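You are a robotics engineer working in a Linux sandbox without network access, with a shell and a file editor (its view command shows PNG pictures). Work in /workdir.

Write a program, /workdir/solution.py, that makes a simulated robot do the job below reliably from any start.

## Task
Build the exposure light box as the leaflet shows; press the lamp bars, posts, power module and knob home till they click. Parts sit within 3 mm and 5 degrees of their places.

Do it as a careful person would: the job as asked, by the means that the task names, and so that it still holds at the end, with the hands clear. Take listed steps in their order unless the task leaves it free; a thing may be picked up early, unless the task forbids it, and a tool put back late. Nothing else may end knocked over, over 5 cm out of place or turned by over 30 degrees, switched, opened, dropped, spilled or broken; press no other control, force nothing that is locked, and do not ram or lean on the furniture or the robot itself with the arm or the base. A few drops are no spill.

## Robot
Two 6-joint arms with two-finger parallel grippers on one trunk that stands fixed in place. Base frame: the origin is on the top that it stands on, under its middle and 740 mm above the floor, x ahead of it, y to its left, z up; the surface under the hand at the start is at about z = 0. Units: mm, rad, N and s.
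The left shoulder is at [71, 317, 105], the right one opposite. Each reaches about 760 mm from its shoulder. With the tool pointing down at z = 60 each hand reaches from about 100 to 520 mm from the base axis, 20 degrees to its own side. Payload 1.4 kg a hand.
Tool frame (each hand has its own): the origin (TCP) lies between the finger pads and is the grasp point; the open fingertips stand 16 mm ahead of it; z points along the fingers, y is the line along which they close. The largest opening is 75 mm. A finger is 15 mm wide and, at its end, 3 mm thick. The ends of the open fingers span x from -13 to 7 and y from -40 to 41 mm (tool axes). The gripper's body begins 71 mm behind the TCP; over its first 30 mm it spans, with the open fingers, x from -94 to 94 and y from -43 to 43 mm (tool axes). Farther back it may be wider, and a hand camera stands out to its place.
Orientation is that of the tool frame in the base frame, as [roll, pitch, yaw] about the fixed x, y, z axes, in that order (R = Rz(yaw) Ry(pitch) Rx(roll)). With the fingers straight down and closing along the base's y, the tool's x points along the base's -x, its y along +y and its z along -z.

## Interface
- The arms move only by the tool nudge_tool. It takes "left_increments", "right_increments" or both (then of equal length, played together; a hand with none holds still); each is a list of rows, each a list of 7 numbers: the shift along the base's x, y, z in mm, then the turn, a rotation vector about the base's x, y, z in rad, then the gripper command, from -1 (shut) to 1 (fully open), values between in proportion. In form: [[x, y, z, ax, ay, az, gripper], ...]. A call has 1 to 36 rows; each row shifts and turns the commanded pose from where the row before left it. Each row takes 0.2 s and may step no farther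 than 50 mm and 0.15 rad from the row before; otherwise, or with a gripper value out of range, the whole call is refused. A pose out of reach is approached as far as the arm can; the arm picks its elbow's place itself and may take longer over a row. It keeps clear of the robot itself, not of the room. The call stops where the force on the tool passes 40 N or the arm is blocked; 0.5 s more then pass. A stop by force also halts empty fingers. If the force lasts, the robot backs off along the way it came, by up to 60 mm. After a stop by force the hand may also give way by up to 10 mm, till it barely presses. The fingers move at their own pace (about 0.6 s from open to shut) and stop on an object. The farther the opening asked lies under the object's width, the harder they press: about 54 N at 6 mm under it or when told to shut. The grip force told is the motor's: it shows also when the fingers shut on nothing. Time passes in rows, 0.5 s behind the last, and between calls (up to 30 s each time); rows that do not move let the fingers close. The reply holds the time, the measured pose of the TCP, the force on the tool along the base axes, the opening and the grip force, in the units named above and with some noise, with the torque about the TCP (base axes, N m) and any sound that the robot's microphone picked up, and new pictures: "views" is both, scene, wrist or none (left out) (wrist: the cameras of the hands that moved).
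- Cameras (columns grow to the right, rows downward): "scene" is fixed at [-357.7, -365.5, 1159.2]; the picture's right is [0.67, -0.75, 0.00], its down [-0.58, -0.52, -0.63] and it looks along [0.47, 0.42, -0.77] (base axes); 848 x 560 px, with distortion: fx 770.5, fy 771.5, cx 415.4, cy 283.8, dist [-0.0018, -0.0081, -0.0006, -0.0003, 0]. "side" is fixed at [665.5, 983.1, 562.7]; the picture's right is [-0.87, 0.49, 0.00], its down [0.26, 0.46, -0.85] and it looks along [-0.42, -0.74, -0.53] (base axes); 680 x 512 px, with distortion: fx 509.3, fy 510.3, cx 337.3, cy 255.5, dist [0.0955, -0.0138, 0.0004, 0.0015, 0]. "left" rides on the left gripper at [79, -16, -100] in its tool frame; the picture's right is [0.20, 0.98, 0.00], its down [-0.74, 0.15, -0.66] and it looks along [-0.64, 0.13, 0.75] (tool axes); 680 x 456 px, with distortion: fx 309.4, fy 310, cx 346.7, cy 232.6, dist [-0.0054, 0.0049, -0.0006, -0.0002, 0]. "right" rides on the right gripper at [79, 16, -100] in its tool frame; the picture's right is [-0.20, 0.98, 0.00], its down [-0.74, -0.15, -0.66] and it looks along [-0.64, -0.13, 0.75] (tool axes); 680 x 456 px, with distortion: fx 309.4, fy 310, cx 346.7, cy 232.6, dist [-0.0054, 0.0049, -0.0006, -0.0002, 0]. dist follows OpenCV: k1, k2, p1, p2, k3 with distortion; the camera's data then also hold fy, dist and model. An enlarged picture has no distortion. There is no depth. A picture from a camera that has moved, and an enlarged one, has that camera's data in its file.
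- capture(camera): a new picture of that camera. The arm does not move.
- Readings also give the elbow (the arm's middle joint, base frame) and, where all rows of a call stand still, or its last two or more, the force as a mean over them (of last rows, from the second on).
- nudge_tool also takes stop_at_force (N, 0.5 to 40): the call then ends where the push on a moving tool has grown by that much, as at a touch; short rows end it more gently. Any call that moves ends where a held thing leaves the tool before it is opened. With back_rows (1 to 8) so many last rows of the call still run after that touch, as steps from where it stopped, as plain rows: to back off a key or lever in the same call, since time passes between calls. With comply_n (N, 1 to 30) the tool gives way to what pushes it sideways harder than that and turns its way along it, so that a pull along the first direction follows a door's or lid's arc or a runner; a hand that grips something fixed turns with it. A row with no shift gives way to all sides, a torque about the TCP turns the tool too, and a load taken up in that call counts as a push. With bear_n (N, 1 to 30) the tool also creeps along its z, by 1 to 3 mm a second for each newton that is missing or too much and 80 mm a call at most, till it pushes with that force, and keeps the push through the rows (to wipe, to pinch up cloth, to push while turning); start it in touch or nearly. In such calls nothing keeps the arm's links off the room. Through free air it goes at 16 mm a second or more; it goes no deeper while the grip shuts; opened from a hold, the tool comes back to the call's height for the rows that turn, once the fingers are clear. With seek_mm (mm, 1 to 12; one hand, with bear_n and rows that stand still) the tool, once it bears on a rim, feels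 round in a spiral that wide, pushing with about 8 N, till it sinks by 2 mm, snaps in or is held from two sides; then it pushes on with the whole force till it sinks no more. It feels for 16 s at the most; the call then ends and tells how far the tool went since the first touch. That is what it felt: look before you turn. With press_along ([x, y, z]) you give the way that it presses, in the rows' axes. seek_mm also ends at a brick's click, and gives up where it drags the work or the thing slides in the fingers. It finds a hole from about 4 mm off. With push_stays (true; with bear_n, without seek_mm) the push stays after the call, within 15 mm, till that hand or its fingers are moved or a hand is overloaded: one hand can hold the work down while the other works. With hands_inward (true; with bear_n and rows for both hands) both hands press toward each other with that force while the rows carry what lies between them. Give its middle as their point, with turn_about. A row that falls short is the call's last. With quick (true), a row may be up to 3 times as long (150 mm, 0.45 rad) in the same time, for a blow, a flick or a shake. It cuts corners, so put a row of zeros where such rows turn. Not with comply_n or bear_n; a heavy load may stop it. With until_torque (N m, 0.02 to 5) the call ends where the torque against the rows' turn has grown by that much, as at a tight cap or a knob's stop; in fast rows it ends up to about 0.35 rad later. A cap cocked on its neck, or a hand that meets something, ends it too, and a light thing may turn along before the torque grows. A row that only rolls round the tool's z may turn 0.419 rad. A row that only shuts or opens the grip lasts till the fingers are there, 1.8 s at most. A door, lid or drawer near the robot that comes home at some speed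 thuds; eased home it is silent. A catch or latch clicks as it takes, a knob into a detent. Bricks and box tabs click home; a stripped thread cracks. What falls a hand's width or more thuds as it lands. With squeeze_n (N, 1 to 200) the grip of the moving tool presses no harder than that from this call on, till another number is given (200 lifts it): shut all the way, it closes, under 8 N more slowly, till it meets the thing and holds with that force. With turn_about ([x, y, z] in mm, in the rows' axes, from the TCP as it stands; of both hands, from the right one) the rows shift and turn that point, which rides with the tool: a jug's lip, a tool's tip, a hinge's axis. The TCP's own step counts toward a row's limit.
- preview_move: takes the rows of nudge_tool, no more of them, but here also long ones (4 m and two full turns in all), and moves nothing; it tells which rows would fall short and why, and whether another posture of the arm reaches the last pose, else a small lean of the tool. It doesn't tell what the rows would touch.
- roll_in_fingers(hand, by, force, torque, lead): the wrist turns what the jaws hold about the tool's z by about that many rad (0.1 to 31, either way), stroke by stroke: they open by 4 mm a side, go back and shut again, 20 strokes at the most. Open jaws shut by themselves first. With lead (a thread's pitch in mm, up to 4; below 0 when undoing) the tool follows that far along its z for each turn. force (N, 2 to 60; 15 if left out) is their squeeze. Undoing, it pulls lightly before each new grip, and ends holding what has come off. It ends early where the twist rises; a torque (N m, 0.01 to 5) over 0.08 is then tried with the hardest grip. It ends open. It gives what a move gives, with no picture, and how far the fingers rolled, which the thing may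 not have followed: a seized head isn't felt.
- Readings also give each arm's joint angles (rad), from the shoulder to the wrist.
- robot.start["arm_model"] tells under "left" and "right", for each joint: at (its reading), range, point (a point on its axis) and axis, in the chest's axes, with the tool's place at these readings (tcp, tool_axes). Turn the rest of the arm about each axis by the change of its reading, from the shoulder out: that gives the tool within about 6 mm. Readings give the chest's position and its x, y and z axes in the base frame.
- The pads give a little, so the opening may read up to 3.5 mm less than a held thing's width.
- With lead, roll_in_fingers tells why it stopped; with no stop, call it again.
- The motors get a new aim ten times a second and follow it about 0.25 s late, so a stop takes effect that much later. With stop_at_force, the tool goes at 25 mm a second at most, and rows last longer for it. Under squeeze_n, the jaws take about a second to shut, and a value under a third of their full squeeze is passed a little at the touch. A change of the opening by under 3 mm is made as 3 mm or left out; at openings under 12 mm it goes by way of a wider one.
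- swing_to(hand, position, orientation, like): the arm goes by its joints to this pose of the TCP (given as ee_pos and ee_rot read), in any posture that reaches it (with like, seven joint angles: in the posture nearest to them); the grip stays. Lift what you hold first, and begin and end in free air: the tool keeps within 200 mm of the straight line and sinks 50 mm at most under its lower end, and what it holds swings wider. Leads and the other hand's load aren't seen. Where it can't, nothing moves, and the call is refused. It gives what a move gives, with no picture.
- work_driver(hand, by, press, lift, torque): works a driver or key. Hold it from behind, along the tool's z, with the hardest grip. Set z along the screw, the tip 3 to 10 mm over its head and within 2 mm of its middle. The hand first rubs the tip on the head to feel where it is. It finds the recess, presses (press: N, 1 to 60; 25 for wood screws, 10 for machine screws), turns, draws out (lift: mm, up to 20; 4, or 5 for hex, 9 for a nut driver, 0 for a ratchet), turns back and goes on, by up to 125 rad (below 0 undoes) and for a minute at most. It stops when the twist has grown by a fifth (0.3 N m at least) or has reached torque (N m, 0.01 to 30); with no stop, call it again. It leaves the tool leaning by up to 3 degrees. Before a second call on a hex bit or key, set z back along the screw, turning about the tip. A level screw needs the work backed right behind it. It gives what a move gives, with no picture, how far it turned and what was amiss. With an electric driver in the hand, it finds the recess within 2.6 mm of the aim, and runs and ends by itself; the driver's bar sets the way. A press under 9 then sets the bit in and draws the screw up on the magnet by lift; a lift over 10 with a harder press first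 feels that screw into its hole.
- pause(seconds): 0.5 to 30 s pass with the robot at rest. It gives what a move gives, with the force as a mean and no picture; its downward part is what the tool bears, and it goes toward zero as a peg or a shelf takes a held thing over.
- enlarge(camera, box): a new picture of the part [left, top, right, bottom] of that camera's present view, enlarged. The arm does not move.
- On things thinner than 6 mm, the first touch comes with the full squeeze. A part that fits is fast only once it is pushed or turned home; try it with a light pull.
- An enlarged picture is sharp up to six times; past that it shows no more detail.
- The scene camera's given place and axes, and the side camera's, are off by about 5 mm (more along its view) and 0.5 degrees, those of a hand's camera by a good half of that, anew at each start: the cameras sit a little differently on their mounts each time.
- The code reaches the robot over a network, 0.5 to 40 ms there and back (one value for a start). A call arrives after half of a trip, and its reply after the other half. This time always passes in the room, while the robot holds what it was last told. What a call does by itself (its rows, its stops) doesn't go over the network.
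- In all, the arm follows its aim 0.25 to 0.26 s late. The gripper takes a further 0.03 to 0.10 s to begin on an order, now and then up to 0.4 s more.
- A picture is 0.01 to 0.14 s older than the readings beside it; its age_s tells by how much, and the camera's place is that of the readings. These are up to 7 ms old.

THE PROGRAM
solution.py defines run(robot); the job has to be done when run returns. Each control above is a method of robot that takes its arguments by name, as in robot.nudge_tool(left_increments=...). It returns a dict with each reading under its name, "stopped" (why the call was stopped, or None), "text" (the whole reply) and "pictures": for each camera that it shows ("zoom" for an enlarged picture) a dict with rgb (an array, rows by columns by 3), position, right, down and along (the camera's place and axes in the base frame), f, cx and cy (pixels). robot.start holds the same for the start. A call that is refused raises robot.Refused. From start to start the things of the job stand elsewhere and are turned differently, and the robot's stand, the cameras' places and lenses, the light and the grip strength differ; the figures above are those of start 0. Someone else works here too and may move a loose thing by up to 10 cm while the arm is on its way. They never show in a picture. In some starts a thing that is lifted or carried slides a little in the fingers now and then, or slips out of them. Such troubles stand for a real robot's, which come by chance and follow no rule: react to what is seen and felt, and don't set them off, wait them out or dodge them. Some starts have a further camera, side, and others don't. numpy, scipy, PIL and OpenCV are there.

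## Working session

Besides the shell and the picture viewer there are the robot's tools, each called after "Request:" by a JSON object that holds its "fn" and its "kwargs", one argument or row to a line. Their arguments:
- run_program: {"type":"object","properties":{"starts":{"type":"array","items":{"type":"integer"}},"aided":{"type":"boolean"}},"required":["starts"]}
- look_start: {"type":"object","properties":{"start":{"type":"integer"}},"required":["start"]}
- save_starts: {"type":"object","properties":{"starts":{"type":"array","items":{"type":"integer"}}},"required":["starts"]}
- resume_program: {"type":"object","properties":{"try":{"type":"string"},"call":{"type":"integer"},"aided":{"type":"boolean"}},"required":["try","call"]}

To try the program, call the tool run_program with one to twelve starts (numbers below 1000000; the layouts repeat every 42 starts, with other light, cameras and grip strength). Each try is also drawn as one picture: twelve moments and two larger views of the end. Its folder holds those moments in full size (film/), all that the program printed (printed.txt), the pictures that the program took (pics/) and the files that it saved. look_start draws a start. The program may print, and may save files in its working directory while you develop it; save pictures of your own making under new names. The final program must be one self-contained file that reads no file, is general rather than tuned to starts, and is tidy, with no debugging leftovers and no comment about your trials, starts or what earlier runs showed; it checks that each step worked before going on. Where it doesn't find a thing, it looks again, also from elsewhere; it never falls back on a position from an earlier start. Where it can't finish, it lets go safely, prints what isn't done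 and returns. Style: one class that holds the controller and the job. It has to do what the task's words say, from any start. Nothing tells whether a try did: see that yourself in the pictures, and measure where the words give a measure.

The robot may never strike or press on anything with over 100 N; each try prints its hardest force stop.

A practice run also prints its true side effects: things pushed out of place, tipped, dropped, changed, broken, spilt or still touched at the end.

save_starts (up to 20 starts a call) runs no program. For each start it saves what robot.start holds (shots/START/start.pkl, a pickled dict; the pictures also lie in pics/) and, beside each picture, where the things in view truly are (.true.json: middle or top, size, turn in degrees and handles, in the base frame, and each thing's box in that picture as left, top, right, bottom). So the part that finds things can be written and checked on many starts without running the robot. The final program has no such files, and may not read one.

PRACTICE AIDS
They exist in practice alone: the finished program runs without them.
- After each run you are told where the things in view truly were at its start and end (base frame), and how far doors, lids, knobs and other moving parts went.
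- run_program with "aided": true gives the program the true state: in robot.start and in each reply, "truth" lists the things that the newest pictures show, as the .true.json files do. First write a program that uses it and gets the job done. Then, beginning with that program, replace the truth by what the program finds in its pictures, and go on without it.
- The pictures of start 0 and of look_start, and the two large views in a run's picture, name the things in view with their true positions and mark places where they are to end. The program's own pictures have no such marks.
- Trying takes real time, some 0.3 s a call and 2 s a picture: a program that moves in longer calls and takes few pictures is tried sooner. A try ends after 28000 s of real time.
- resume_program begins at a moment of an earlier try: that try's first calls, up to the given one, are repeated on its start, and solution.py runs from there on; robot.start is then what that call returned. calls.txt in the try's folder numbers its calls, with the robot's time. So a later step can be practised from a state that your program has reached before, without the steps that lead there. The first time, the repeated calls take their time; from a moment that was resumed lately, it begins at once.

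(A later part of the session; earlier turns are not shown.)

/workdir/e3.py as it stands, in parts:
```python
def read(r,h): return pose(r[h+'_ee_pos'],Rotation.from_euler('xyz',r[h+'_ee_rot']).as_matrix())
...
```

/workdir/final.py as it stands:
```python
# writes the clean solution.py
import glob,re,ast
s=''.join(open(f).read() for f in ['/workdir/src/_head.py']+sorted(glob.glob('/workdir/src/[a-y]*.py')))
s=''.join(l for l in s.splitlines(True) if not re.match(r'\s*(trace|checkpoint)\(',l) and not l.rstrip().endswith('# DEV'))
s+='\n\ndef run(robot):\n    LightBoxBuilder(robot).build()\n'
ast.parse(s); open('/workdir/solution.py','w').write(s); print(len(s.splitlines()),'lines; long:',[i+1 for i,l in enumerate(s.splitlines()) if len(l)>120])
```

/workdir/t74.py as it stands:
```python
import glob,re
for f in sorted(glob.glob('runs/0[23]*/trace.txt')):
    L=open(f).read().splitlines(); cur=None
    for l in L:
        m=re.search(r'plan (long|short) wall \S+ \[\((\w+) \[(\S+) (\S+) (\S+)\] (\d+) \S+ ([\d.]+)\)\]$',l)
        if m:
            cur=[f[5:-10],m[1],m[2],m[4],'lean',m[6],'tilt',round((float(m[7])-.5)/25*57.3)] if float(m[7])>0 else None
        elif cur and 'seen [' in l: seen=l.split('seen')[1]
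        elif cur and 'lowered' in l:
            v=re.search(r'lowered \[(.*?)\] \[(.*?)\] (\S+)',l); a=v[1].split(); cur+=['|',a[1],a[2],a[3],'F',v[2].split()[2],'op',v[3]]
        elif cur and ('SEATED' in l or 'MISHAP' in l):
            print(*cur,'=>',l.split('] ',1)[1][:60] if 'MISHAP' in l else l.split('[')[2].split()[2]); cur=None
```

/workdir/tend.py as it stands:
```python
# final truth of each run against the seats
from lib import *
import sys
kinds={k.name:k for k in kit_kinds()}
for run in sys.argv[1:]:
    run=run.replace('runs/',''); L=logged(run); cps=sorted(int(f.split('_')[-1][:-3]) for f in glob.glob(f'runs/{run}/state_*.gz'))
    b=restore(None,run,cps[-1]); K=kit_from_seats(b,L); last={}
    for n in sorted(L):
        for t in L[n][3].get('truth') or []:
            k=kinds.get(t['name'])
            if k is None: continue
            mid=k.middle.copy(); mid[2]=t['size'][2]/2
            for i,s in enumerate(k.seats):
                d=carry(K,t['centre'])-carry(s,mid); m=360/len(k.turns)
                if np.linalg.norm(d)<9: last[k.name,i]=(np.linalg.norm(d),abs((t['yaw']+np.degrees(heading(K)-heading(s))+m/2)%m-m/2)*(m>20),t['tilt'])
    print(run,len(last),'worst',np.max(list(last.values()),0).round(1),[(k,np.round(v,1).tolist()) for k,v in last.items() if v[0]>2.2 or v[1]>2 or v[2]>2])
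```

```bash
cd /workdir && python3 tend.py runs/037_* 2>&1 | tail -60; python3 t74.py 2>&1 | tail -10
```

```text
037_start126 16 worst [1.4 0.1 0. ] []
037_start133 16 worst [0.9 0.8 0. ] []
037_start138 16 worst [1.3 0.7 0. ] []
037_start139 16 worst [1.1 1.1 0. ] []
037_start151 16 worst [2.1 1.6 0. ] []
037_start84 16 worst [1.2 0.1 0. ] []
036_start84 long left 80.0 lean 20 tilt 16 | -3.3 32.9 9.9 F -0.9 op 3.3 | -2.7 -4.7 6.6 F -0.7 op 3.9 => 0.7
036_start84 long left 80.0 lean 20 tilt 16 | 14.5 32.6 14.7 F -1.7 op 3.0 | 6.9 -8.9 9.9 F -0.7 op 3.9 => 1.3
036_start85 long left 80.0 lean 33 tilt 13 | -2.7 51.8 9.2 F 5.6 op 3.2 | -3.5 -0.6 3.6 F 2.9 op 4.4 => -0.2
036_start95 long left 80.0 lean 61 tilt 10 | 2.2 48.5 5.7 F 4. op 3.1 | 1.8 -0.4 2.1 F 0.6 op 3.9 => 0.3
037_start126 long left 80.0 lean 19 tilt 16 | 2.2 52.2 14.2 F 4.3 op 3.2 | 8.7 20.4 12.4 F 5.7 op 4.0 => 0
037_start133 long left 80.0 lean 32 tilt 10 | 1.8 46.9 7.3 F 4.2 op 3.1 | 1.8 2.4 2.4 F 2.1 op 4.1 => 0
037_start138 long left 80.0 lean 32 tilt 13 | 2.3 50.5 11.0 F 5.1 op 3.1 | 5.1 25.6 7.8 F 6.5 op 4.2 => 0
037_start139 long right 80.0 lean 33 tilt 13 | 0.9 48.9 10.5 F 3.4 op 3.1 | 2.3 36.0 9.2 F 9.4 op 4.3 => -0.2
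037_start151 long left 80.0 lean 61 tilt 10 | 1.4 50.3 7.4 F 2.4 op 3.2 | 1.6 0.8 2.6 F 0.7 op 4.2 => -0.4
037_start84 long left 80.0 lean 19 tilt 16 | 2.0 52.7 14.2 F 7.3 op 3.3 | 7.4 28.7 12.5 F 6.8 op 4.2 => 0.2
```

```bash
cd /workdir && python3 final.py && wc solution.py && python3 -m pyflakes solution.py 2>&1 | head; sed -n 1,700p solution.py
```

```text
2503 lines; long: []
  2503  17629 135657 solution.py
python3.13: No module named pyflakes
import functools
import itertools
from types import SimpleNamespace as Record

import cv2
import numpy as np
from scipy import fft
from scipy.optimize import least_squares, linprog
from scipy.spatial.transform import Rotation

# ---------------------------------------------------------------- poses

EX, EY, EZ = np.eye(3)


def unit(v):
    return np.asarray(v, float) / (np.linalg.norm(v, axis=-1, keepdims=True) + 1e-12)


def rot(v):
    """Rotation matrix of a rotation vector."""
    return cv2.Rodrigues(np.array(v, float))[0]


def rotvec(R):
    return Rotation.from_matrix(np.array(R)[..., :3, :3]).as_rotvec()


def pose(p=(0, 0, 0), R=None):
    T = np.eye(4)
    T[:3, 3] = p
    if R is not None:
        T[:3, :3] = R
    return T


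def flat(x, y, z, yaw=0.0):
    return pose((x, y, z), rot(EZ * yaw))


def inv(T):
    return np.linalg.inv(T)


def carry(T, P):
    """The points P moved by the pose T."""
    return np.asarray(P, float) @ T[:3, :3].T + T[:3, 3]


def nudged(T, d):
    """T shifted by d[:3] and turned by d[3:], both in its own axes."""
    return T @ pose(d[:3], rot(d[3:]))


def gap(A, B):
    """Shift and turn from pose A to pose B, in A's axes."""
    D = inv(A) @ B
    return np.concatenate([D[..., :3, 3], rotvec(D)], -1)


def motion(A, B):
    """Shift and turn from pose A to pose B, in the axes that both are given in."""
    return np.r_[B[:3, 3] - A[:3, 3], rotvec(B[:3, :3] @ A[:3, :3].T)]


def shifted(T, d):
    return pose(T[:3, 3] + d, T[:3, :3])


def turned(T, d, pivot):
    """T shifted by d[:3] and turned by d[3:] about a pivot, all in the axes that T is given in."""
    R = rot(d[3:])
    return pose(pivot + d[:3] - R @ pivot, R) @ T


def heading(T):
    return np.arctan2(T[1, 0], T[0, 0])


# ---------------------------------------------------------------- arms

SIDE = {'left': 1.0, 'right': -1.0}
ARM_FOOT = {h: np.array([60.0, 300.0 * s, 0.0]) for h, s in SIDE.items()}
SHOULDER = np.array([20.0, 0.0, 105.0])
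UPPER, FORE, WRIST = 264.0, np.array([245.0, 0.0, 60.0]), 74.0
TCP_FROM_WRIST = np.array([44.0, 0.0, 166.3])
PAD, TIP = EZ * 11, EZ * 16
TOOL_AT_ZERO = np.array([[0.0, 0, 1], [0, 1, 0], [-1, 0, 0]])
JOINT_LOW = np.array([-2.4, -1.536, -1.30, -1.536, -1.536, -2.059])
JOINT_HIGH = np.array([2.4, 2.059, 1.483, 1.536, 1.536, 2.059])
JOINT_AXIS = (2, 1, 1, 1, 2, 0)
HOME = np.array([0, 0.46, -0.29, 1.4, 0, 0])
LINK_WEIGHT = np.array([0.0, 13.7, 9.8, 4.5, 3.5, 7.4])
STIFFNESS = np.array([80.0, 80, 80, 10, 10, 10])
FRICTION_LAG = np.array([2.3, 3.5, 1.5, 1.5, 1, 2]) / 1000
RUN_UP = np.array([14, 7, 7, 10, 22, 22]) / 1000
# Expected errors of an arm: joint offsets, sag per N m, the shift and turn of its camera, and those of its foot.
ARM_SPREAD = np.r_[1e-4, 0.012, 0.012, [0.04] * 3, 1e-5, 0.001, 0.001, [0.006] * 3, [3.0] * 3, [0.005] * 3,
                   12, 12, 3, 0.008, 0.018, 0.02]


def joints_of(hand, angles):
    """The six joints, counted alike for both arms, from the robot's seven readings."""
    a, s = angles, -SIDE[hand]
    return np.array([s * a[0], a[1], a[3] - np.pi / 2, a[4], -s * (a[5] - np.pi / 2), s * a[6]])


def about(axis, angle):
    """Rotations about a coordinate axis, for an array of angles."""
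    i, j = (axis + 1) % 3, (axis + 2) % 3
    R = np.zeros(np.shape(angle) + (3, 3))
    R[..., axis, axis] = 1
    R[..., i, i] = R[..., j, j] = np.cos(angle)
    R[..., j, i] = np.sin(angle)
    R[..., i, j] = -R[..., j, i]
    return R


def chain(hand, q):
    """Places and orientations of the six joints, and the tool's pose, for joints q (..., 6)."""
    q = np.asarray(q, float)
    links = (SHOULDER, EZ * UPPER, FORE, EX * WRIST, np.zeros(3), TOOL_AT_ZERO @ TCP_FROM_WRIST)
    R, p = np.eye(3), ARM_FOOT[hand] + np.zeros(q.shape[:-1] + (3,))
    places, turns = [], []
    for j, link in enumerate(links):
        R = R @ about(JOINT_AXIS[j], q[..., j])
        places.append(p)
        turns.append(R)
        p = p + R @ link
    T = np.zeros(q.shape[:-1] + (4, 4))
    T[..., :3, :3], T[..., :3, 3], T[..., 3, 3] = R @ TOOL_AT_ZERO, p, 1
    return np.stack(places, -2), np.stack(turns, -3), T


def tool_pose(hand, q):
    return chain(hand, q)[2]


def solve_arm(hand, T, offsets=0):
    """Joints for tool poses T (..., 4, 4), and how far they stay from any limit (rad; below 0: out of reach)."""
    R = T[..., :3, :3]
    w = T[..., :3, 3] - R @ TCP_FROM_WRIST - ARM_FOOT[hand]
    q1 = np.arctan2(w[..., 1], w[..., 0])
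    M = about(2, -q1) @ R @ TOOL_AT_ZERO.T
    pitch = np.arctan2(-M[..., 2, 0], M[..., 0, 0])
    q5 = np.arcsin(np.clip(M[..., 1, 0], -1, 1))
    q6 = np.arctan2(-M[..., 1, 2], M[..., 1, 1])
    r = np.hypot(w[..., 0], w[..., 1]) - SHOULDER[0] - WRIST * np.cos(pitch)
    z = w[..., 2] - SHOULDER[2] + WRIST * np.sin(pitch)
    fore, rise = np.linalg.norm(FORE), np.arctan2(FORE[2], FORE[0])
    c = (r * r + z * z - UPPER ** 2 - fore ** 2) / (2 * UPPER * fore)
    bend = np.arccos(np.clip(c, -1, 1))
    q2 = np.arctan2(r, z) - np.arctan2(fore * np.sin(bend), UPPER + fore * np.cos(bend))
    q3 = bend + rise - np.pi / 2
    q = np.stack([q1, q2, q3, pitch - q2 - q3, q5, q6], -1) - offsets
    room = np.minimum(q - JOINT_LOW, JOINT_HIGH - q).min(-1)
    return q, np.minimum(room, 2 * (0.995 - c))


def wrist_radius(q):
    """How far the wrist stands ahead of the first joint's axis, near which the arm can't be steered."""
    wrist = chain('left', q)[0][..., 4, :] - ARM_FOOT['left']
    return wrist[..., 0] * np.cos(q[..., 0]) + wrist[..., 1] * np.sin(q[..., 0])


def joint_axes(turns):
    return np.stack([turns[..., j, :, k] for j, k in enumerate(JOINT_AXIS)], -2)


def jacobian(q):
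    """The tool's shift (m) and turn per radian of each joint, in the robot's axes."""
    places, turns, T = chain('left', q)
    axes = joint_axes(turns)
    return np.concatenate([np.cross(axes, T[..., None, :3, 3] - places) / 1000, axes], -1).swapaxes(-1, -2)


def press_lead(q):
    """How far each joint's command must lead it for the fingertips to push down with one newton."""
    places, turns, T = chain('left', q)
    levers = (T[..., :3, :] @ np.r_[PAD, 1])[..., None, :] - places
    return (np.cross(levers / 1000, -EZ) * joint_axes(turns)).sum(-1) / STIFFNESS


def own_weight(q):
    """The torque (N m) that the arm's weight puts on each joint."""
    places, turns, T = chain('left', q)
    middles = (places + np.concatenate([places[..., 1:, :], T[..., None, :3, 3]], -2)) / 2
    beyond = np.triu(np.ones((6, 6))) * LINK_WEIGHT
    levers = beyond @ middles - beyond.sum(1)[:, None] * places
    return (np.cross(levers / 1000, -EZ) * joint_axes(turns)).sum(-1)


def made_up(error):
    """How far the joints' offsets draw the tool back at home. The robot's readings make up for that."""
    return (tool_pose('left', HOME) - tool_pose('left', HOME + error[:6]))[0, 3]


def true_joints(q, error):
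    """Where joints that read q truly stand, given their offsets and their sag per N m."""
    J = jacobian(q)
    ahead = np.linalg.solve(J @ J.swapaxes(-1, -2) + np.eye(6) * 0.02 ** 2, J)[..., 0, :] / 1000
    q = q + error[:6] + made_up(error) * ahead
    return q + error[6:12] * own_weight(q)


def read_joints(q, error):
    read = q - error[:6]
    for _ in range(16):
        read = read + 0.55 * (q - true_joints(read, error))
    return read


def parked(hand):
    """Joints of an arm that is drawn up and back, and swung out to its own side."""
    return np.array([SIDE[hand] * 1.1, -0.35, -0.1, 1.35, 0, 0])


def paced(hand, corners, pace):
    """Joints row by row along a path of straight pieces, at most pace mm a row, eased at both ends."""
    fine = np.vstack([np.linspace(a, b, 24) for a, b in zip(corners, corners[1:])])
    T = tool_pose(hand, fine)
    turn = np.linalg.norm(rotvec(inv(T[:-1]) @ T[1:]), axis=1)
    step = np.maximum(np.linalg.norm(np.diff(T[:, :3, 3], axis=0), axis=1), 330 * turn)
    run = np.r_[0, np.cumsum(np.maximum(step, 220 * np.abs(np.diff(fine, axis=0)).max(1)) + 1e-9)]
    n = int(run[-1] / pace + min(1.9, 4 * run[-1] / pace)) + 1
    speed = np.minimum(np.minimum(np.arange(n), np.arange(n)[::-1]) * 0.35 + 0.35, 1)
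    at = np.cumsum(speed) / speed.sum() * run[-1]
    return np.stack([np.interp(at, run, joint) for joint in fine.T], 1)


# ---------------------------------------------------------------- shapes

ANY, DARKER = np.zeros(3), -unit([1, 1, 1])
BEVEL = (1.2, 2.1)


def edge(a, b, face, other, tone=ANY, step=3.0, trim=1.0, smooth=False):
    """Points along an edge between two faces; tone is the change of colour on leaving the first face."""
    a, b = np.array(a, float), np.array(b, float)
    length = np.linalg.norm(b - a)
    n = max(2, int(length / step + 0.25))
    along = unit(b - a)
    points = a + np.outer(trim + (np.arange(n) + 0.5) / n * (length - 2 * trim), along)
    return np.hstack([points, np.tile(np.r_[along, face, other, tone, smooth], (n, 1))])


def rim(x, y, z, dx, dy, wall=1, up=1, **how):
    """Edges of a level rectangle: a block's rim (wall 1), a pocket's (-1) or a printed patch's (0)."""
    corners = [np.array([x + i * dx / 2, y + j * dy / 2, z]) for i, j in ((-1, -1), (1, -1), (1, 1), (-1, 1))]
    edges = []
    for a, b in zip(corners, corners[1:] + corners[:1]):
        out = np.cross(unit(b - a), EZ)
        ends = (a, b) if (wall > 0) == (up > 0) else (b, a)
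        edges.append(edge(*ends, EZ * up, out * wall, **how))
    return edges


def block(x, y, z0, z1, dx, dy, step=3.0, trim=1.0):
    """The twelve edges of an upright block."""
    edges = rim(x, y, z1, dx, dy, step=step, trim=trim) + rim(x, y, z0, dx, dy, up=-1, step=step, trim=trim)
    for i, j in itertools.product((-1, 1), repeat=2):
        at = (x + i * dx / 2, y + j * dy / 2)
        edges.append(edge((*at, z0), (*at, z1), EX * i, EY * j, step=step, trim=trim))
    return edges


def bevelled(dx, dy, height, colour, marks=(), **how):
    """The shape of a block whose foot tapers all round, with further edges for the marks on it."""
    inset, rise = BEVEL
    upper = block(0, 0, rise, height, dx, dy, **how)
    edges, slope = upper[:4] + upper[8:], lambda out: unit(out * rise - EZ * inset)
    corners = np.array([(-1, -1, 0), (1, -1, 0), (1, 1, 0), (-1, 1, 0)])
    knee, sole = corners * (dx / 2, dy / 2, 0) + EZ * rise, corners * (dx / 2 - inset, dy / 2 - inset, 0)
    for k, (i, j, _) in enumerate(corners):
        out = unit(corners[k] + corners[k - 1])
        edges += [edge(knee[k - 1], knee[k], out, slope(out), **how),
                  edge(sole[k - 1], sole[k], -EZ, slope(out), **how),
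                  edge(sole[k], knee[k], slope(EX * i), slope(EY * j), trim=0.4)]
    boxes = [solid(0, 0, rise, height, dx, dy), solid(0, 0, 0, height, dx - 2 * inset, dy - 2 * inset)]
    return shape(edges + list(marks), boxes, [(colour, solid(0, 0, 0, height, dx, dy))])


def ring(x, y, z, radius, wall=1, up=1, tone=ANY):
    a = np.linspace(0, 2 * np.pi, int(np.clip(radius * 4, 16, 48)), endpoint=False)
    out = np.c_[np.cos(a), np.sin(a), 0 * a]
    ones = np.ones((len(a), 1))
    return [np.hstack([(x, y, z) + out * radius, np.cross(EZ, out) * wall * up, ones * EZ * up, out * wall,
                       ones * tone, 0 * ones])]


def barrel(x, y, z0, z1, radius, step=2.0):
    """Lines up a cylinder's side, of which only those on its outline show."""
    n = 48
    out = lambda k: np.array([np.cos(2 * np.pi * k / n), np.sin(2 * np.pi * k / n), 0])
    return [edge((x, y, z0) + out(k) * radius, (x, y, z1) + out(k) * radius, out(k - 0.5), out(k + 0.5),
                 step=step, trim=0.5, smooth=True) for k in range(n)]


def solid(x, y, z0, z1, dx, dy):
    """An upright box as its middle and half sizes."""
    return [x, y, (z0 + z1) / 2, dx / 2, dy / 2, (z1 - z0) / 2]


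def shape(edges, boxes, paints):
    """How a thing looks: its edges, the boxes that hide what is behind them, and boxes of a named colour."""
    e = np.vstack(edges)
    return Record(edges=e, points=e[:, :3], along=e[:, 3:6], face=e[:, 6:9], other=e[:, 9:12], tone=e[:, 12:15],
                  smooth=e[:, 15] > 0, boxes=np.array(boxes, float).reshape(-1, 6),
                  paints=[(colour, np.array(box, float)) for colour, box in paints])


def grouped(members):
    """One shape out of several, given as (shape, shift)."""
    return shape([np.c_[f.points + d, f.edges[:, 3:]] for f, d in members],
                 np.vstack([f.boxes + np.r_[d, 0, 0, 0] for f, d in members]),
                 [(colour, box + np.r_[d, 0, 0, 0]) for f, d in members for colour, box in f.paints])


def box_distance(P, box):
    d = np.abs(P - box[:3]) - box[3:]
    return np.sqrt((np.maximum(d, 0) ** 2).sum(-1)) + np.minimum(d.max(-1), 0)


def body_distance(P, r, bodies, beyond=60.0):
    """For each row of balls (middles P, radii r), the least distance from bodies, given as (pose, boxes)."""
    least = np.full(P.shape[:-1], beyond)
    r = np.broadcast_to(r, least.shape)
    for T, boxes in bodies:
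        middles, halves = carry(T, boxes[:, :3]), boxes[:, 3:] @ np.abs(T[:3, :3]).T
        near = P[..., 2] - r < (middles + halves)[:, 2].max() + beyond
        local = carry(inv(T), P[near])
        least[near] = np.min([least[near]] + [box_distance(local, box) - r[near] for box in boxes], 0)
    return least.min(-1, initial=beyond)


def ball_distance(P, r, Q, s):
    """For each row, the least distance between two sets of balls."""
    square = (P * P).sum(-1)[..., None] + (Q * Q).sum(-1)[..., None, :] - 2 * P @ np.swapaxes(Q, -1, -2)
    return (np.sqrt(np.maximum(square, 0)) - r[:, None] - s).min((-1, -2))


def skin(boxes, step=22, grow=0.0):
    """Points all over boxes."""
    boxes = np.array(boxes, float) + np.r_[0, 0, 0, grow, grow, grow]
    return np.vstack([np.stack(np.meshgrid(*[np.linspace(c - h, c + h, int(2 * abs(h) / step) + 2)
                                             for c, h in zip(b[:3], b[3:])]), -1).reshape(-1, 3) for b in boxes])


# ---------------------------------------------------------------- the kit
# Kit axes: the origin is on the table under the middle of the box, x runs along the lamp slots, y to the back.

MAT_TOP, PLATE_TOP, POST_TOP = 9.0, 33.0, 93.0
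MAT = solid(0, -64, 0, MAT_TOP, 880, 336)
TABLE = solid(0, -95, -40, 0, 1480, 800)
SLOTS = (54, 18, -18, -54)
CORNERS = ((-105, 80), (105, 80), (-105, -80), (105, -80))
POCKET, SHAFT = (-55, -120), (70, -120)
LEAFLET = (pose((0, 115, 0), rot(EX * -0.52)), np.array([solid(0, 40, 0, 300, 420, 80)]))
PLATE = solid(0, -25, 0, PLATE_TOP, 240, 240)
BACK_WALL = solid(0, 340, 0, 1500, 3000, 100)
UNEXPLORED = np.array([solid(0, 0, -40, 70, 3000, 3000), solid(800, 0, 0, 270, 600, 3000)])
MEETING_ROOM = solid(320, 0, 100, 340, 300, 300)
MAST = np.array([solid(0, 0, 0, 50, 106, 66), solid(0, 0, 0, 50, 72, 100), solid(0, 0, 0, 110, 90, 84),
                 solid(-100, 0, 100, 900, 276, 68), solid(-100, 0, 560, 900, 270, 170)])
< truncated lines 368-442 >
...  ((0, 0, 1), -0.05, 0.01)],
    'metal': [((1, 0, 0), -1.9, -1.4), ((1, 0, 0), -0.1, -0.35), ((0, 1, 0), -0.1, -0.05), ((0, 1, -1), 0.45, 0.3),
              ((0, 1, 1), 0.4, 0.2)],
}


def colour_share(name, rgb):
    """How much colours, with the plate's white at 1, look like the named one (0 to 1)."""
    tone = np.log(np.maximum(rgb, 0) + 0.03) @ np.float32([[0, 1, 0], [1, -1, -1], [0, 0, 1]])
    return np.prod([np.clip((tone @ np.float32(w) - none) / (full - none), 0, 1) for w, none, full in COLOURS[name]], 0)


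# ---------------------------------------------------------------- the gripper

FINGER_Z = (-62, -50, -38, -25, 0, 16)
FINGER_BACK = (-94, -94, -65, -45, -21, -7)
FINGER_THICK = (23, 23, 17.5, 12.5, 6.5, 3)
FINGER_FRONT, FULL_OPEN, PLAY, HOVER = 6.5, 75.0, 7.0, 6.0
TWISTS = list(itertools.product((0, 0.1, -0.1, 0.2, -0.2, 0.3, -0.3), (0, 0.15, -0.15, 0.3, -0.3, 0.55, -0.55)))


def hand_balls():
    """The gripper as balls in tool axes: x, y, z, radius, and how each moves with half of the opening."""
    balls = []
    for z in (14.5, 10, 4, -4, -14, -26, -40, -54):
        back, r = np.interp(z, FINGER_Z, FINGER_BACK), np.interp(z, FINGER_Z, FINGER_THICK) / 2
        for x, side in itertools.product(np.linspace(back + r, FINGER_FRONT - r, 3 if z > -20 else 4), (-1, 1)):
            balls.append((x, side * r, z, r, side))
    balls += [(x, y, -76, 14, 0) for x in (-83, -57, -31, -5) for y in (-32, 0, 32)]
    balls += [(-44, 0, z, 32, 0) for z in (-108, -138, -168)] + [(-82, 0, -100, 17, 0)]
    return np.array(balls + [(x, 0, -117, 15, 0) for x in (10, 35, 60)] + [(88, y, -110, 17, 0) for y in (-17, 17)])


HAND = hand_balls()
HAND_CORE = np.flatnonzero(HAND[:, 3] > 6).tolist() + [0, 1, 4, 5]
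ARM_BALLS = ([(0, (0, 0, 30), 50), (1, (0, 0, 0), 52)] + [(1, (0, 0, z), 40) for z in (60, 110, 160, 210)]
             + [(2, (0, 0, 0), 56), (2, (45, 0, 45), 88)] + [(2, (x, 0, 56), 42) for x in (145, 195, 245)]
             + [(3, (35, 0, 45), 36), (3, (72, 0, 68), 42)])


def hand_at(T, opening):
    """Middles of the gripper's balls, for tool poses T (..., 4, 4) and openings."""
    local = HAND[:, :3] + np.multiply.outer(opening / 2, np.outer(HAND[:, 4], EY))
    return local @ np.swapaxes(T[..., :3, :3], -1, -2) + T[..., None, :3, 3]


def robot_balls(hand, q, opening):
    """Middles and radii of the balls that cover an arm (first those of the gripper), and the tool's pose."""
    places, turns, T = chain(hand, q)
    arm = np.stack([places[..., j, :] + turns[..., j, :, :] @ np.array(at, float) for j, at, _ in ARM_BALLS], -2)
    return np.concatenate([hand_at(T, opening), arm], -2), np.r_[HAND[:, 3], [b[2] for b in ARM_BALLS]], T


def passing_costs(grasp, width, others, widths):
    """What it costs to pass a part between a hand with one grasp and a hand with each of the others."""
    P, Q = (np.float32(hand_at(G, np.minimum(w + 2 * PLAY, FULL_OPEN))) for G, w in ((others, widths), (grasp, width)))
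    apart = ball_distance(P, np.float32(HAND[:, 3]), Q, np.float32(HAND[:, 3]))
    return np.where(apart > 3, 4 + 30 / apart.clip(3), np.inf)


def finger_boxes(opening):
    """The fingers as stacks of boxes in tool axes."""
    z = np.array([16, 11, 5, -2, -10, -20, -32, -45, -62])
    back, thick = (np.interp((z[1:] + z[:-1]) / 2 - 1, FINGER_Z, v) for v in (FINGER_BACK, FINGER_THICK))
    return np.array([solid((b + FINGER_FRONT) / 2, side * (opening + t + 0.6) / 2, low, high + 0.6,
                           FINGER_FRONT - b + 2, t + 1)
                     for side in (-1, 1) for b, t, low, high in zip(back, thick, z[1:], z)])


def opening_for(width, twist=(0, 0, 0)):
    """The opening that clears a part's width, when the fingers meet it askew by a twist."""
    skew = np.linalg.norm(twist, axis=-1)
    return np.minimum(width / np.cos(skew) + 22 * np.tan(skew) + PLAY, FULL_OPEN)


def tools_at(T, grasps, twist):
    """Tool poses of grasps on a part at pose T, rolled and turned about their pads by a twist."""
    tools = T @ grasps
    if twist.any():
        pads = tools[:, :3] @ np.r_[PAD, 1]
        roll = Rotation.from_rotvec(twist[0] * unit(np.cross(tools[:, :3, 1], EZ))).as_matrix()
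        tools[:, :3, :3] = rot(EZ * twist[2]) @ roll @ tools[:, :3, :3]
        tools[:, :3, 3] = pads - tools[:, :3, :3] @ PAD
    return tools


def way_out(T):
    """The direction, as much upward as may be, in which fingers at tool poses T slide off the faces between them."""
    across, along = T[..., :3, 1], T[..., :3, 2]
    return unit(EZ - across * across[..., 2:] - along * across[..., 2:] ** 2)


def grasps_on(hull, rests, box, axis, spots, weight=0.0, lean=np.pi, penalty=0.0):
    """Ways to pinch a box of a part across one axis, with the pads' ends at the given spots."""
    box, close = np.array(box), np.eye(3)[axis]
    pad = np.array([(x, 0, z) for z in np.arange(-9, 16, 2.0) for x in np.arange(-20.5, FINGER_FRONT, 2.0)
                    if x > np.interp(z, FINGER_Z, FINGER_BACK)])
    body, hand = HAND[HAND[:, 2] < -50], HAND[:, :3] + np.outer(HAND[:, 4], EY) * box[3 + axis]
    found = []
    for spot, angle, side in itertools.product(spots, np.radians(np.arange(-170, 181, 10)), (1, -1)):
        z = rot(close * angle) @ (-EZ if axis < 2 else EY)
        R = np.array([np.cross(close * side, z), close * side, z]).T
        G = pose(np.array(spot) - R @ PAD, R)
        touch = carry(G, pad)[box_distance(carry(G, pad), box) < 0]
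        above = max((carry(rest @ G, hand)[:, 2] - HAND[:, 3]).min() for rest in rests)
        if abs(angle) > lean or len(touch) < (14 if axis < 2 else 6) or above < -6:
            continue
        if min((box_distance(carry(G, body[:, :3]), b) - body[:, 3]).min() for b in hull) > 3:
            lever = touch.mean(0) - box[:3]
            cost = 25 / len(touch) + 0.7 * angle ** 2 * (axis < 2) + weight * np.hypot(*lever[:2]) + penalty
            found.append(np.r_[G.ravel(), 2 * box[3 + axis], cost])
    return found


def kind(name, form, hull, seats, entry, grasps, clicks=True, bite=2.2, turns=2, rests=(1, 2, 3), tilts=(), skew=1.0,
         stands=True, floats=False, heavy=False):
    """A sort of part.

    entry: how far it goes into its seat; bite: how much of that shows that it fits; turns: its symmetry;
    rests: the quarter rolls in which it can also lie; tilts: by how many degrees it may lean toward the robot
    on entering; skew: by how much shutting fingers can turn it; stands: whether it may be set down bare;
    floats: whether its seat leaves it much play; heavy: whether only a square grip in line with its middle lifts it.
    """
    hull = np.array(hull)
    points = skin(hull)
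    rests = [pose(-EZ * (points @ R[2]).min(), R) for R in about(0, np.array((0, *rests)) * np.pi / 2)]
    turns = np.array([flat(0, 0, 0, 2 * np.pi * k / turns) for k in range(turns)])
    lying = rests + [rest @ turns[len(turns) // 4] for rest in rests]
    g = np.array([row for how in grasps for row in grasps_on(hull, lying, *how)])
    return Record(name=name, form=form, seats=[flat(*s) for s in seats], entry=entry, bite=bite, clicks=clicks,
                  hull=hull, skin=points, middle=(points.min(0) + points.max(0)) / 2, sole=points[points[:, 2] < 1],
                  tilts=np.radians((0, *tilts)), skew=skew, stands=stands, floats=floats, heavy=heavy,
                  grasps=g[:, :16].reshape(-1, 4, 4), widths=g[:, 16], costs=g[:, 17], turns=turns, rests=rests)


def kit_kinds():
    """The parts in the leaflet's order."""
    bar, module, knob = solid(0, 0, 0, 16, 150, 16), solid(0, 0, 0, 24, 70, 28), solid(0, 0, 0, 20, 30, 30)
    post, glass, lid = solid(0, 0, 12, 72, 20, 20), glass_shape(), lid_shape()
    spots = lambda *values: list(itertools.product(*map(np.atleast_1d, values)))

    def wall(name, length, colour, seats):
        body, xs = solid(0, 0, 0, 59, length, 4), np.linspace(-1, 1, 7) * (length / 2 - 28)
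        rims = spots(xs[::2], 0, 8) + spots((8 - length / 2, length / 2 - 8), 0, (12, 47))
        return kind(name, bevelled(length, 4, 59, colour, step=2.5, trim=0.6), [body], seats, 60,
                    [(body, 1, spots(xs, 0, (41, 51)), 0.006, 1.45), (body, 1, rims, 0.006, np.pi, 4),
                     (body, 2, spots(xs[1:-1], (-7, -5.2, -3.6, 3.6, 5.2, 7), 29.5), 0.03, np.pi, 4)],
                    clicks=False, bite=4, tilts=(2, 4, 7, 10, 13, 16, 20), stands=False)

    return [
        kind('lamp bar', bar_shape(), [bar], spots(0, SLOTS, PLATE_TOP - 5), 5,
             [(bar, 1, spots((-44, -22, 0, 22, 44), 0, (11.5, 13, 14.5)), 0.02),
              (bar, 1, spots((-60, -30, 0, 30, 60), 0, (3, 12)), 0.03, np.pi, 0.5),
              (bar, 2, spots((-60, -30, 0, 30, 60), (-5, 5), 8), 0.03, np.pi, 1)], tilts=(2, 4, 5.5)),
        kind('power module', module_shape(), [module], [(*POCKET, PLATE_TOP - 7)], 7,
             [(module, 1, spots((-12, 0, 12), 0, (10, 14, 17)), 0.03),
              (module, 1, spots((-26, 26), 0, (8, 16)), 0.03, np.pi, 1),
              (module, 2, spots((-26, 0, 26), (-7, 7), 12), 0.03, np.pi, 1)]),
        kind('timer knob', knob_shape(), [solid(0, 0, 0, 20, 29, 29)], [(*SHAFT, PLATE_TOP + 1)], 12,
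             [(knob, 1, spots(0, 0, (9, 11.5)))], turns=24, skew=0),
        kind('corner post', post_shape(), [post, solid(0, 0, 0, 12, 10, 10), solid(0, 0, 72, 81, 6, 6)],
             [(x, y, PLATE_TOP - 12) for x, y in CORNERS], 12,
             [(post, 1, spots(0, 0, (40, 50, 60))), (post, 1, spots(0, 0, 22), 0, np.pi, 2)],
             turns=4, rests=(1, 3), tilts=(2,)),
        wall('long wall', 200, 'black', spots(0, (80, -80), PLATE_TOP)),
        wall('short wall', 150, 'orange', spots((-105, 105), 0, PLATE_TOP, np.pi / 2)),
        kind('glass top', glass, [*glass.boxes, solid(0, 0, 0, 6, 192, 142)], [(0, 0, POST_TOP)], 9,
             [(glass.boxes[0], 1, spots((-76, -40, 0, 40, 76), -80.5, (12.5, 14, 15.5)), 0.08, 1.3),
              (glass.boxes[2], 0, spots(-105.5, (-52, -26, 0, 26, 52), (12.5, 14, 15.5)), 0.08, 1.3, 0.4)],
             clicks=False, bite=5, rests=(), skew=0, floats=True, heavy=True),
        kind('pressure lid', lid, lid.boxes, [(0, 0, POST_TOP + 6)], 10,
             [(lid.boxes[1], 1, spots((-18, 0, 18), 0, (25, 28)), 0.03, 1.3),
              (lid.boxes[1], 0, spots(0, 0, (24, 27)), 0.03, 1.3, 0.8)],
             clicks=False, bite=5, rests=(), tilts=(2, 4, 7), floats=True),
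    ]


def kit_racks(kinds):
    """The racks that posts and walls come in: each one's shape when filled, its own boxes, and what stands where."""
    post, long_wall, short_wall = kinds[3:6]
    strip, combs = [(0, 0, 0, 14, 28, 197)], [(x, 0, 0, 18, 14, 130) for x in (-50, 50)]
    racks = []
    for blocks, sorts, pitch in ((combs, [short_wall] * 2 + [long_wall] * 2, 34), (strip, [post] * 4, 55)):
        members = [(sort, np.array([0, (k - 1.5) * pitch, 2])) for k, sort in enumerate(sorts)]
        bare = shape(sum((block(*b) for b in blocks), []), [solid(*b) for b in blocks], [])
        racks.append((grouped([(bare, np.zeros(3))] + [(sort.form, at) for sort, at in members]), bare.boxes, members))
    return racks


def tilted(sort, T, axis, angle):
    """Pose T leant about a level axis, with the part's lowest point kept at its height."""
    leant = turned(T, np.r_[0, 0, 0, axis * angle], carry(T, sort.middle) * (1, 1, 0) + EZ * lowest(sort, T))
    return shifted(leant, EZ * (lowest(sort, T) - lowest(sort, leant)))


def alikes(sort, T):
    """Poses in which a part fills about the same space as at T, with its top any other way round; T comes first."""
    size, found = np.ptp(sort.skin, axis=0), []
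    for turn in (0 * EX, EX, -EX, EY, -EY, 2 * EX):
        R = rot(turn * np.pi / 2)
        if np.abs(np.abs(R) @ size - size).max() < 10:
            found.append(T @ pose(sort.middle - R @ sort.middle, R))
    return found


def lies_in(sort, T, seat):
    """Whether a part at pose T sits in its seat; one that clicks may still want pressing home."""
    miss = min((carry(T @ turn, sort.skin) - carry(seat, sort.skin) for turn in sort.turns), key=np.linalg.norm)
    if sort.clicks:
        return (np.abs(miss) < (3, 3, sort.entry + 2)).all()
    return np.abs(miss).max() < 3.5 and np.linalg.norm(miss.mean(0) * (1, 1, 0.7)) < 2.4


def lowest(sort, T):
    return carry(T, sort.skin)[:, 2].min()


def ground(P):
    """The height of the table, the mat or the plate under points."""
    on = lambda box: (np.abs(P[..., :2] - box[:2]) < box[3:5]).all(-1)
    return np.maximum(on(MAT) * MAT_TOP, on(PLATE) * PLATE_TOP)


def laid(sort, T):
    """The pose in which a part that is about level at T comes to rest on the ground, across a step if need be."""
    middle = carry(T, sort.middle)
    P = carry(T, skin(sort.hull, 8))
    P = P[P[:, 2] < P[:, 2].min() + 1]
    levers = np.c_[np.ones(len(P)), np.cross(P - middle, EZ)[:, :2]]
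    x = linprog((1, 0, 0), -levers, P[:, 2] - ground(P), bounds=[(None, None), (-0.45, 0.45), (-0.45, 0.45)]).x
    return turned(T, np.r_[0, 0, x, 0], middle)


def at_rest(sort, T):
    """The pose in which a part comes to rest when let go at T."""
    up = max((T[:3, :3] @ rest[2, :3] for rest in sort.rests), key=lambda v: v[2])
    tip = unit(np.cross(up, EZ)) * np.arccos(np.clip(up[2], -1, 1))
    return laid(sort, turned(T, np.r_[0, 0, 0, tip], carry(T, sort.middle)))


# ---------------------------------------------------------------- pictures

# Doubts about a pose, as shifts and turns in kit axes.
ROUGHLY, CLOSELY = (5, 5, 1.5, 0.04, 0.04, 0.1), (2, 2, 1.5, 0.03, 0.03, 0.03)
HAND_DOUBT, FIXED_DOUBT = np.diag(np.repeat((2.2, 0.007), 3)), np.diag(np.repeat((1.2, 0.002), 3))


def shot_of(picture):
    """A picture with its camera's data and its colour gradients, which are kept in hundredths."""
    axes = np.array([picture[k] for k in ('right', 'down', 'along')], float).T
    image = cv2.GaussianBlur(np.asarray(picture['rgb'], np.float32), (0, 0), 0.8)
    gx, gy = (cv2.Sobel(image, -1, *order, scale=12.5).round().astype(np.int16) for order in ((1, 0), (0, 1)))
    dist, few = picture.get('dist'), image[::4, ::4].reshape(-1, 3) + 1
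    palest = np.median(few[few.min(1) >= np.percentile(few.min(1), 93)], axis=0)
    return Record(pose=pose(picture['position'], Rotation.from_matrix(axes).as_matrix()),
                  focal=np.array([picture['f'], picture.get('fy') or picture['f']]),
                  centre=np.array([picture['cx'], picture['cy']]) - 0.5,
                  dist=np.zeros(5) if dist is None else np.array(dist, float),
                  image=image.round().astype(np.uint8), gx=gx, gy=gy, size=np.array(image.shape[1::-1]),
                  hidden=np.zeros(image.shape[:2], np.uint8), bodies=[],
                  noise=max(0.35, float(np.percentile(np.linalg.norm(gx[::3, ::3] / 100, axis=2), 40))),
                  white=np.float32(palest * np.percentile(few[:, 1], 95) / palest[1]))
```

```bash
cd /workdir && cp solution.py solution_final_v1.py && cp -r src src_bak14 && python3 -c "import ast;ast.parse(open('solution.py').read())" && grep -n "trace\|checkpoint\|truth\|open(" solution.py | head; tail -150 solution.py
```

```text
    def press(self, arm):
        """Pushes down ever harder, as far as the arm can, till a click is heard. Tells whether it was."""
        q = self.joints(arm)
        for force in np.unique(np.minimum(np.arange(8, 37, 4), 0.31 / np.abs(press_lead(q)).max())):
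            if 'snap' in self.heard:
                break
            try:
                self.follow(arm, [q] * 3, rest=2, force=force)
            except RuntimeError as trouble:
                print(f'Pressing no harder: {trouble}')
                break
        self.follow(arm, [q] * 5, force=1)
        return 'snap' in self.heard

    def centre(self, arm, seat):
        """Sets a part that has play in its seat down anew till it lies in the middle."""
        trim = np.zeros(3)
        for _ in range(5):
            miss = (arm.part.pose - seat)[:3, 3] * (1, 1, 0)
            if np.linalg.norm(miss) < 0.8:
                break
            trim -= 0.6 * miss.clip(-2, 2)
            T = shifted(seat, trim) @ inv(arm.hold)
            self.straight(arm, shifted(T, EZ * 4), 3, rest=0, force=0)
            self.straight(arm, shifted(T, -EZ * 1.5), 3, force=0)

    def tamp(self, part):
        """Presses a part that lies in its seat home with shut fingertips. Tells whether it clicked."""
        arm, _ = self.poke(part, [(carry(part.pose, EZ * (part.kind.skin[:, 2].max() + 8)), -EZ * 11)])
        clicked = self.press(arm)
        self.bear(arm, 0)
        self.rise(arm, 30, 8)
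        return clicked

    def insert(self, arm, stop):
        """Fits the held part into its seat, lets go, and checks that it sits there."""
        part, sort, self.heard = arm.part, arm.part.kind, ''
        loose = sort.clicks and stop.pose[2, 2] < np.cos(0.05)
        self.enter(arm, stop, loose)
        if sort.floats:
            self.lower(arm, stop.seat, 0)
            self.centre(arm, stop.seat)
        elif not loose:
            self.lower(arm, stop.seat, 1)
            if sort.clicks:
                self.press(arm)
        self.release(arm, stop.seat)
        fit, clicked = self.sight(arm, part, learn=True), 'snap' in self.heard
        if convincing(fit) and lies_in(sort, fit.pose, stop.seat):
            part.pose = fit.pose
        elif not (sort.clicks and clicked):
            self.rise(arm, 20)
            self.relocate(arm, part, self.tool(arm))
        home = lies_in(sort, part.pose, stop.seat)
        if sort.clicks:
            home = clicked or home and self.tamp(part)
        if not home:
            raise RuntimeError(f'the {sort.name} did not go home')
        part.pose = part.seat = stop.seat

    # ------------------------------------------------------------ the job

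    def advance(self, sort, seat):
        """Does the next thing that brings a part to the seat."""
        holder = next((arm for arm in self.arms.values() if arm.part), None)
        lost = next((part for part in self.parts if part.pose is None and part.kind is sort), None)
        if lost and not holder:
            return self.find(lost)
        move = self.plan(sort, seat, holder)
        if holder and (move is None or holder.mishaps > (2 if sort.stands else 4)):
            return self.lay_aside(holder)
        if move is None:
            loose = [part for part in self.parts if part.kind is sort and part.seat is None]
            part = min(loose, key=lambda part: (part is not self.in_work, part.studied))
            (self.shove if part.studied else self.find)(part)
            raise RuntimeError(f'no arm could take a {sort.name} as it lay')
        if not (move.take or move.put):
            return self.hand_over(holder, move.meeting)
        T = (move.take or move.put).pose @ move.grasp
        try:
            if holder:
                (self.put_down if move.put.place else self.insert)(holder, move.put)
            elif move.take.part.seen_by is move.arm:
                self.take(move)
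            else:
                self.relocate(move.arm, move.take.part, T)
        except RuntimeError:
            move.arm.setbacks.append(T)
            raise

    def recover(self):
        """Brings the hands into free air after a mishap, and notes what they have lost."""
        self.headroom = 0
        for arm in self.arms.values():
            self.send(arm, [arm.aim] * 3, squeeze_n=200)
            arm.mishaps += 1
            if arm.part and arm.opening < max(arm.width - 8, 0.4 * arm.width):
                part, arm.part = arm.part, None
                part.last, part.pose = part.pose, None
            self.back_off(arm)
        if any(part.pose is not None for part in self.parts):
            self.follow_box()

    def filled(self, sort, seat):
        return any(p.kind is sort and p.seat is not None and np.allclose(p.seat[:, 3], seat[:, 3]) for p in self.parts)

    def fill(self, sort, seat):
        for _ in range(20):
            if self.filled(sort, seat):
                return
            self.advance(sort, seat)
        raise RuntimeError(f'a {sort.name} gets no nearer to its place')

    def persist(self, tries, step, *details):
        """Does a step, over again after each mishap. Tells whether it got done."""
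        for mishaps in range(tries):
            try:
                if mishaps:
                    self.recover()
                step(*details)
                return True
            except Exception as trouble:
                print(f'Mishap: {trouble}')
        return False

    def withdraw(self):
        """Sets down what the hands still hold, and takes them clear of the work."""
        self.recover()
        for arm in self.arms.values():
            if arm.part:
                self.lay_aside(arm)
        for arm in sorted(self.arms.values(), key=lambda arm: -self.tool(arm)[2, 3]):
            self.travel(arm, parked(arm.name))

    def build(self):
        """Does the whole job in the leaflet's order, and tells what is left undone."""
        steps = [(sort, seat) for sort in self.kinds for seat in sort.seats]
        ready = self.persist(2, self.find_plate) and self.persist(3, self.survey)
        while ready and steps and self.persist(12, self.fill, *steps[0]):
            steps.pop(0)
            for arm in self.arms.values():
                arm.setbacks.clear()
        if not self.persist(3, self.withdraw):
            print('The hands could not be taken clear.')
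        print('Not fitted: ' + ', '.join(sort.name for sort, _ in steps) if steps else 'The light box is built.')


def run(robot):
    LightBoxBuilder(robot).build()
```

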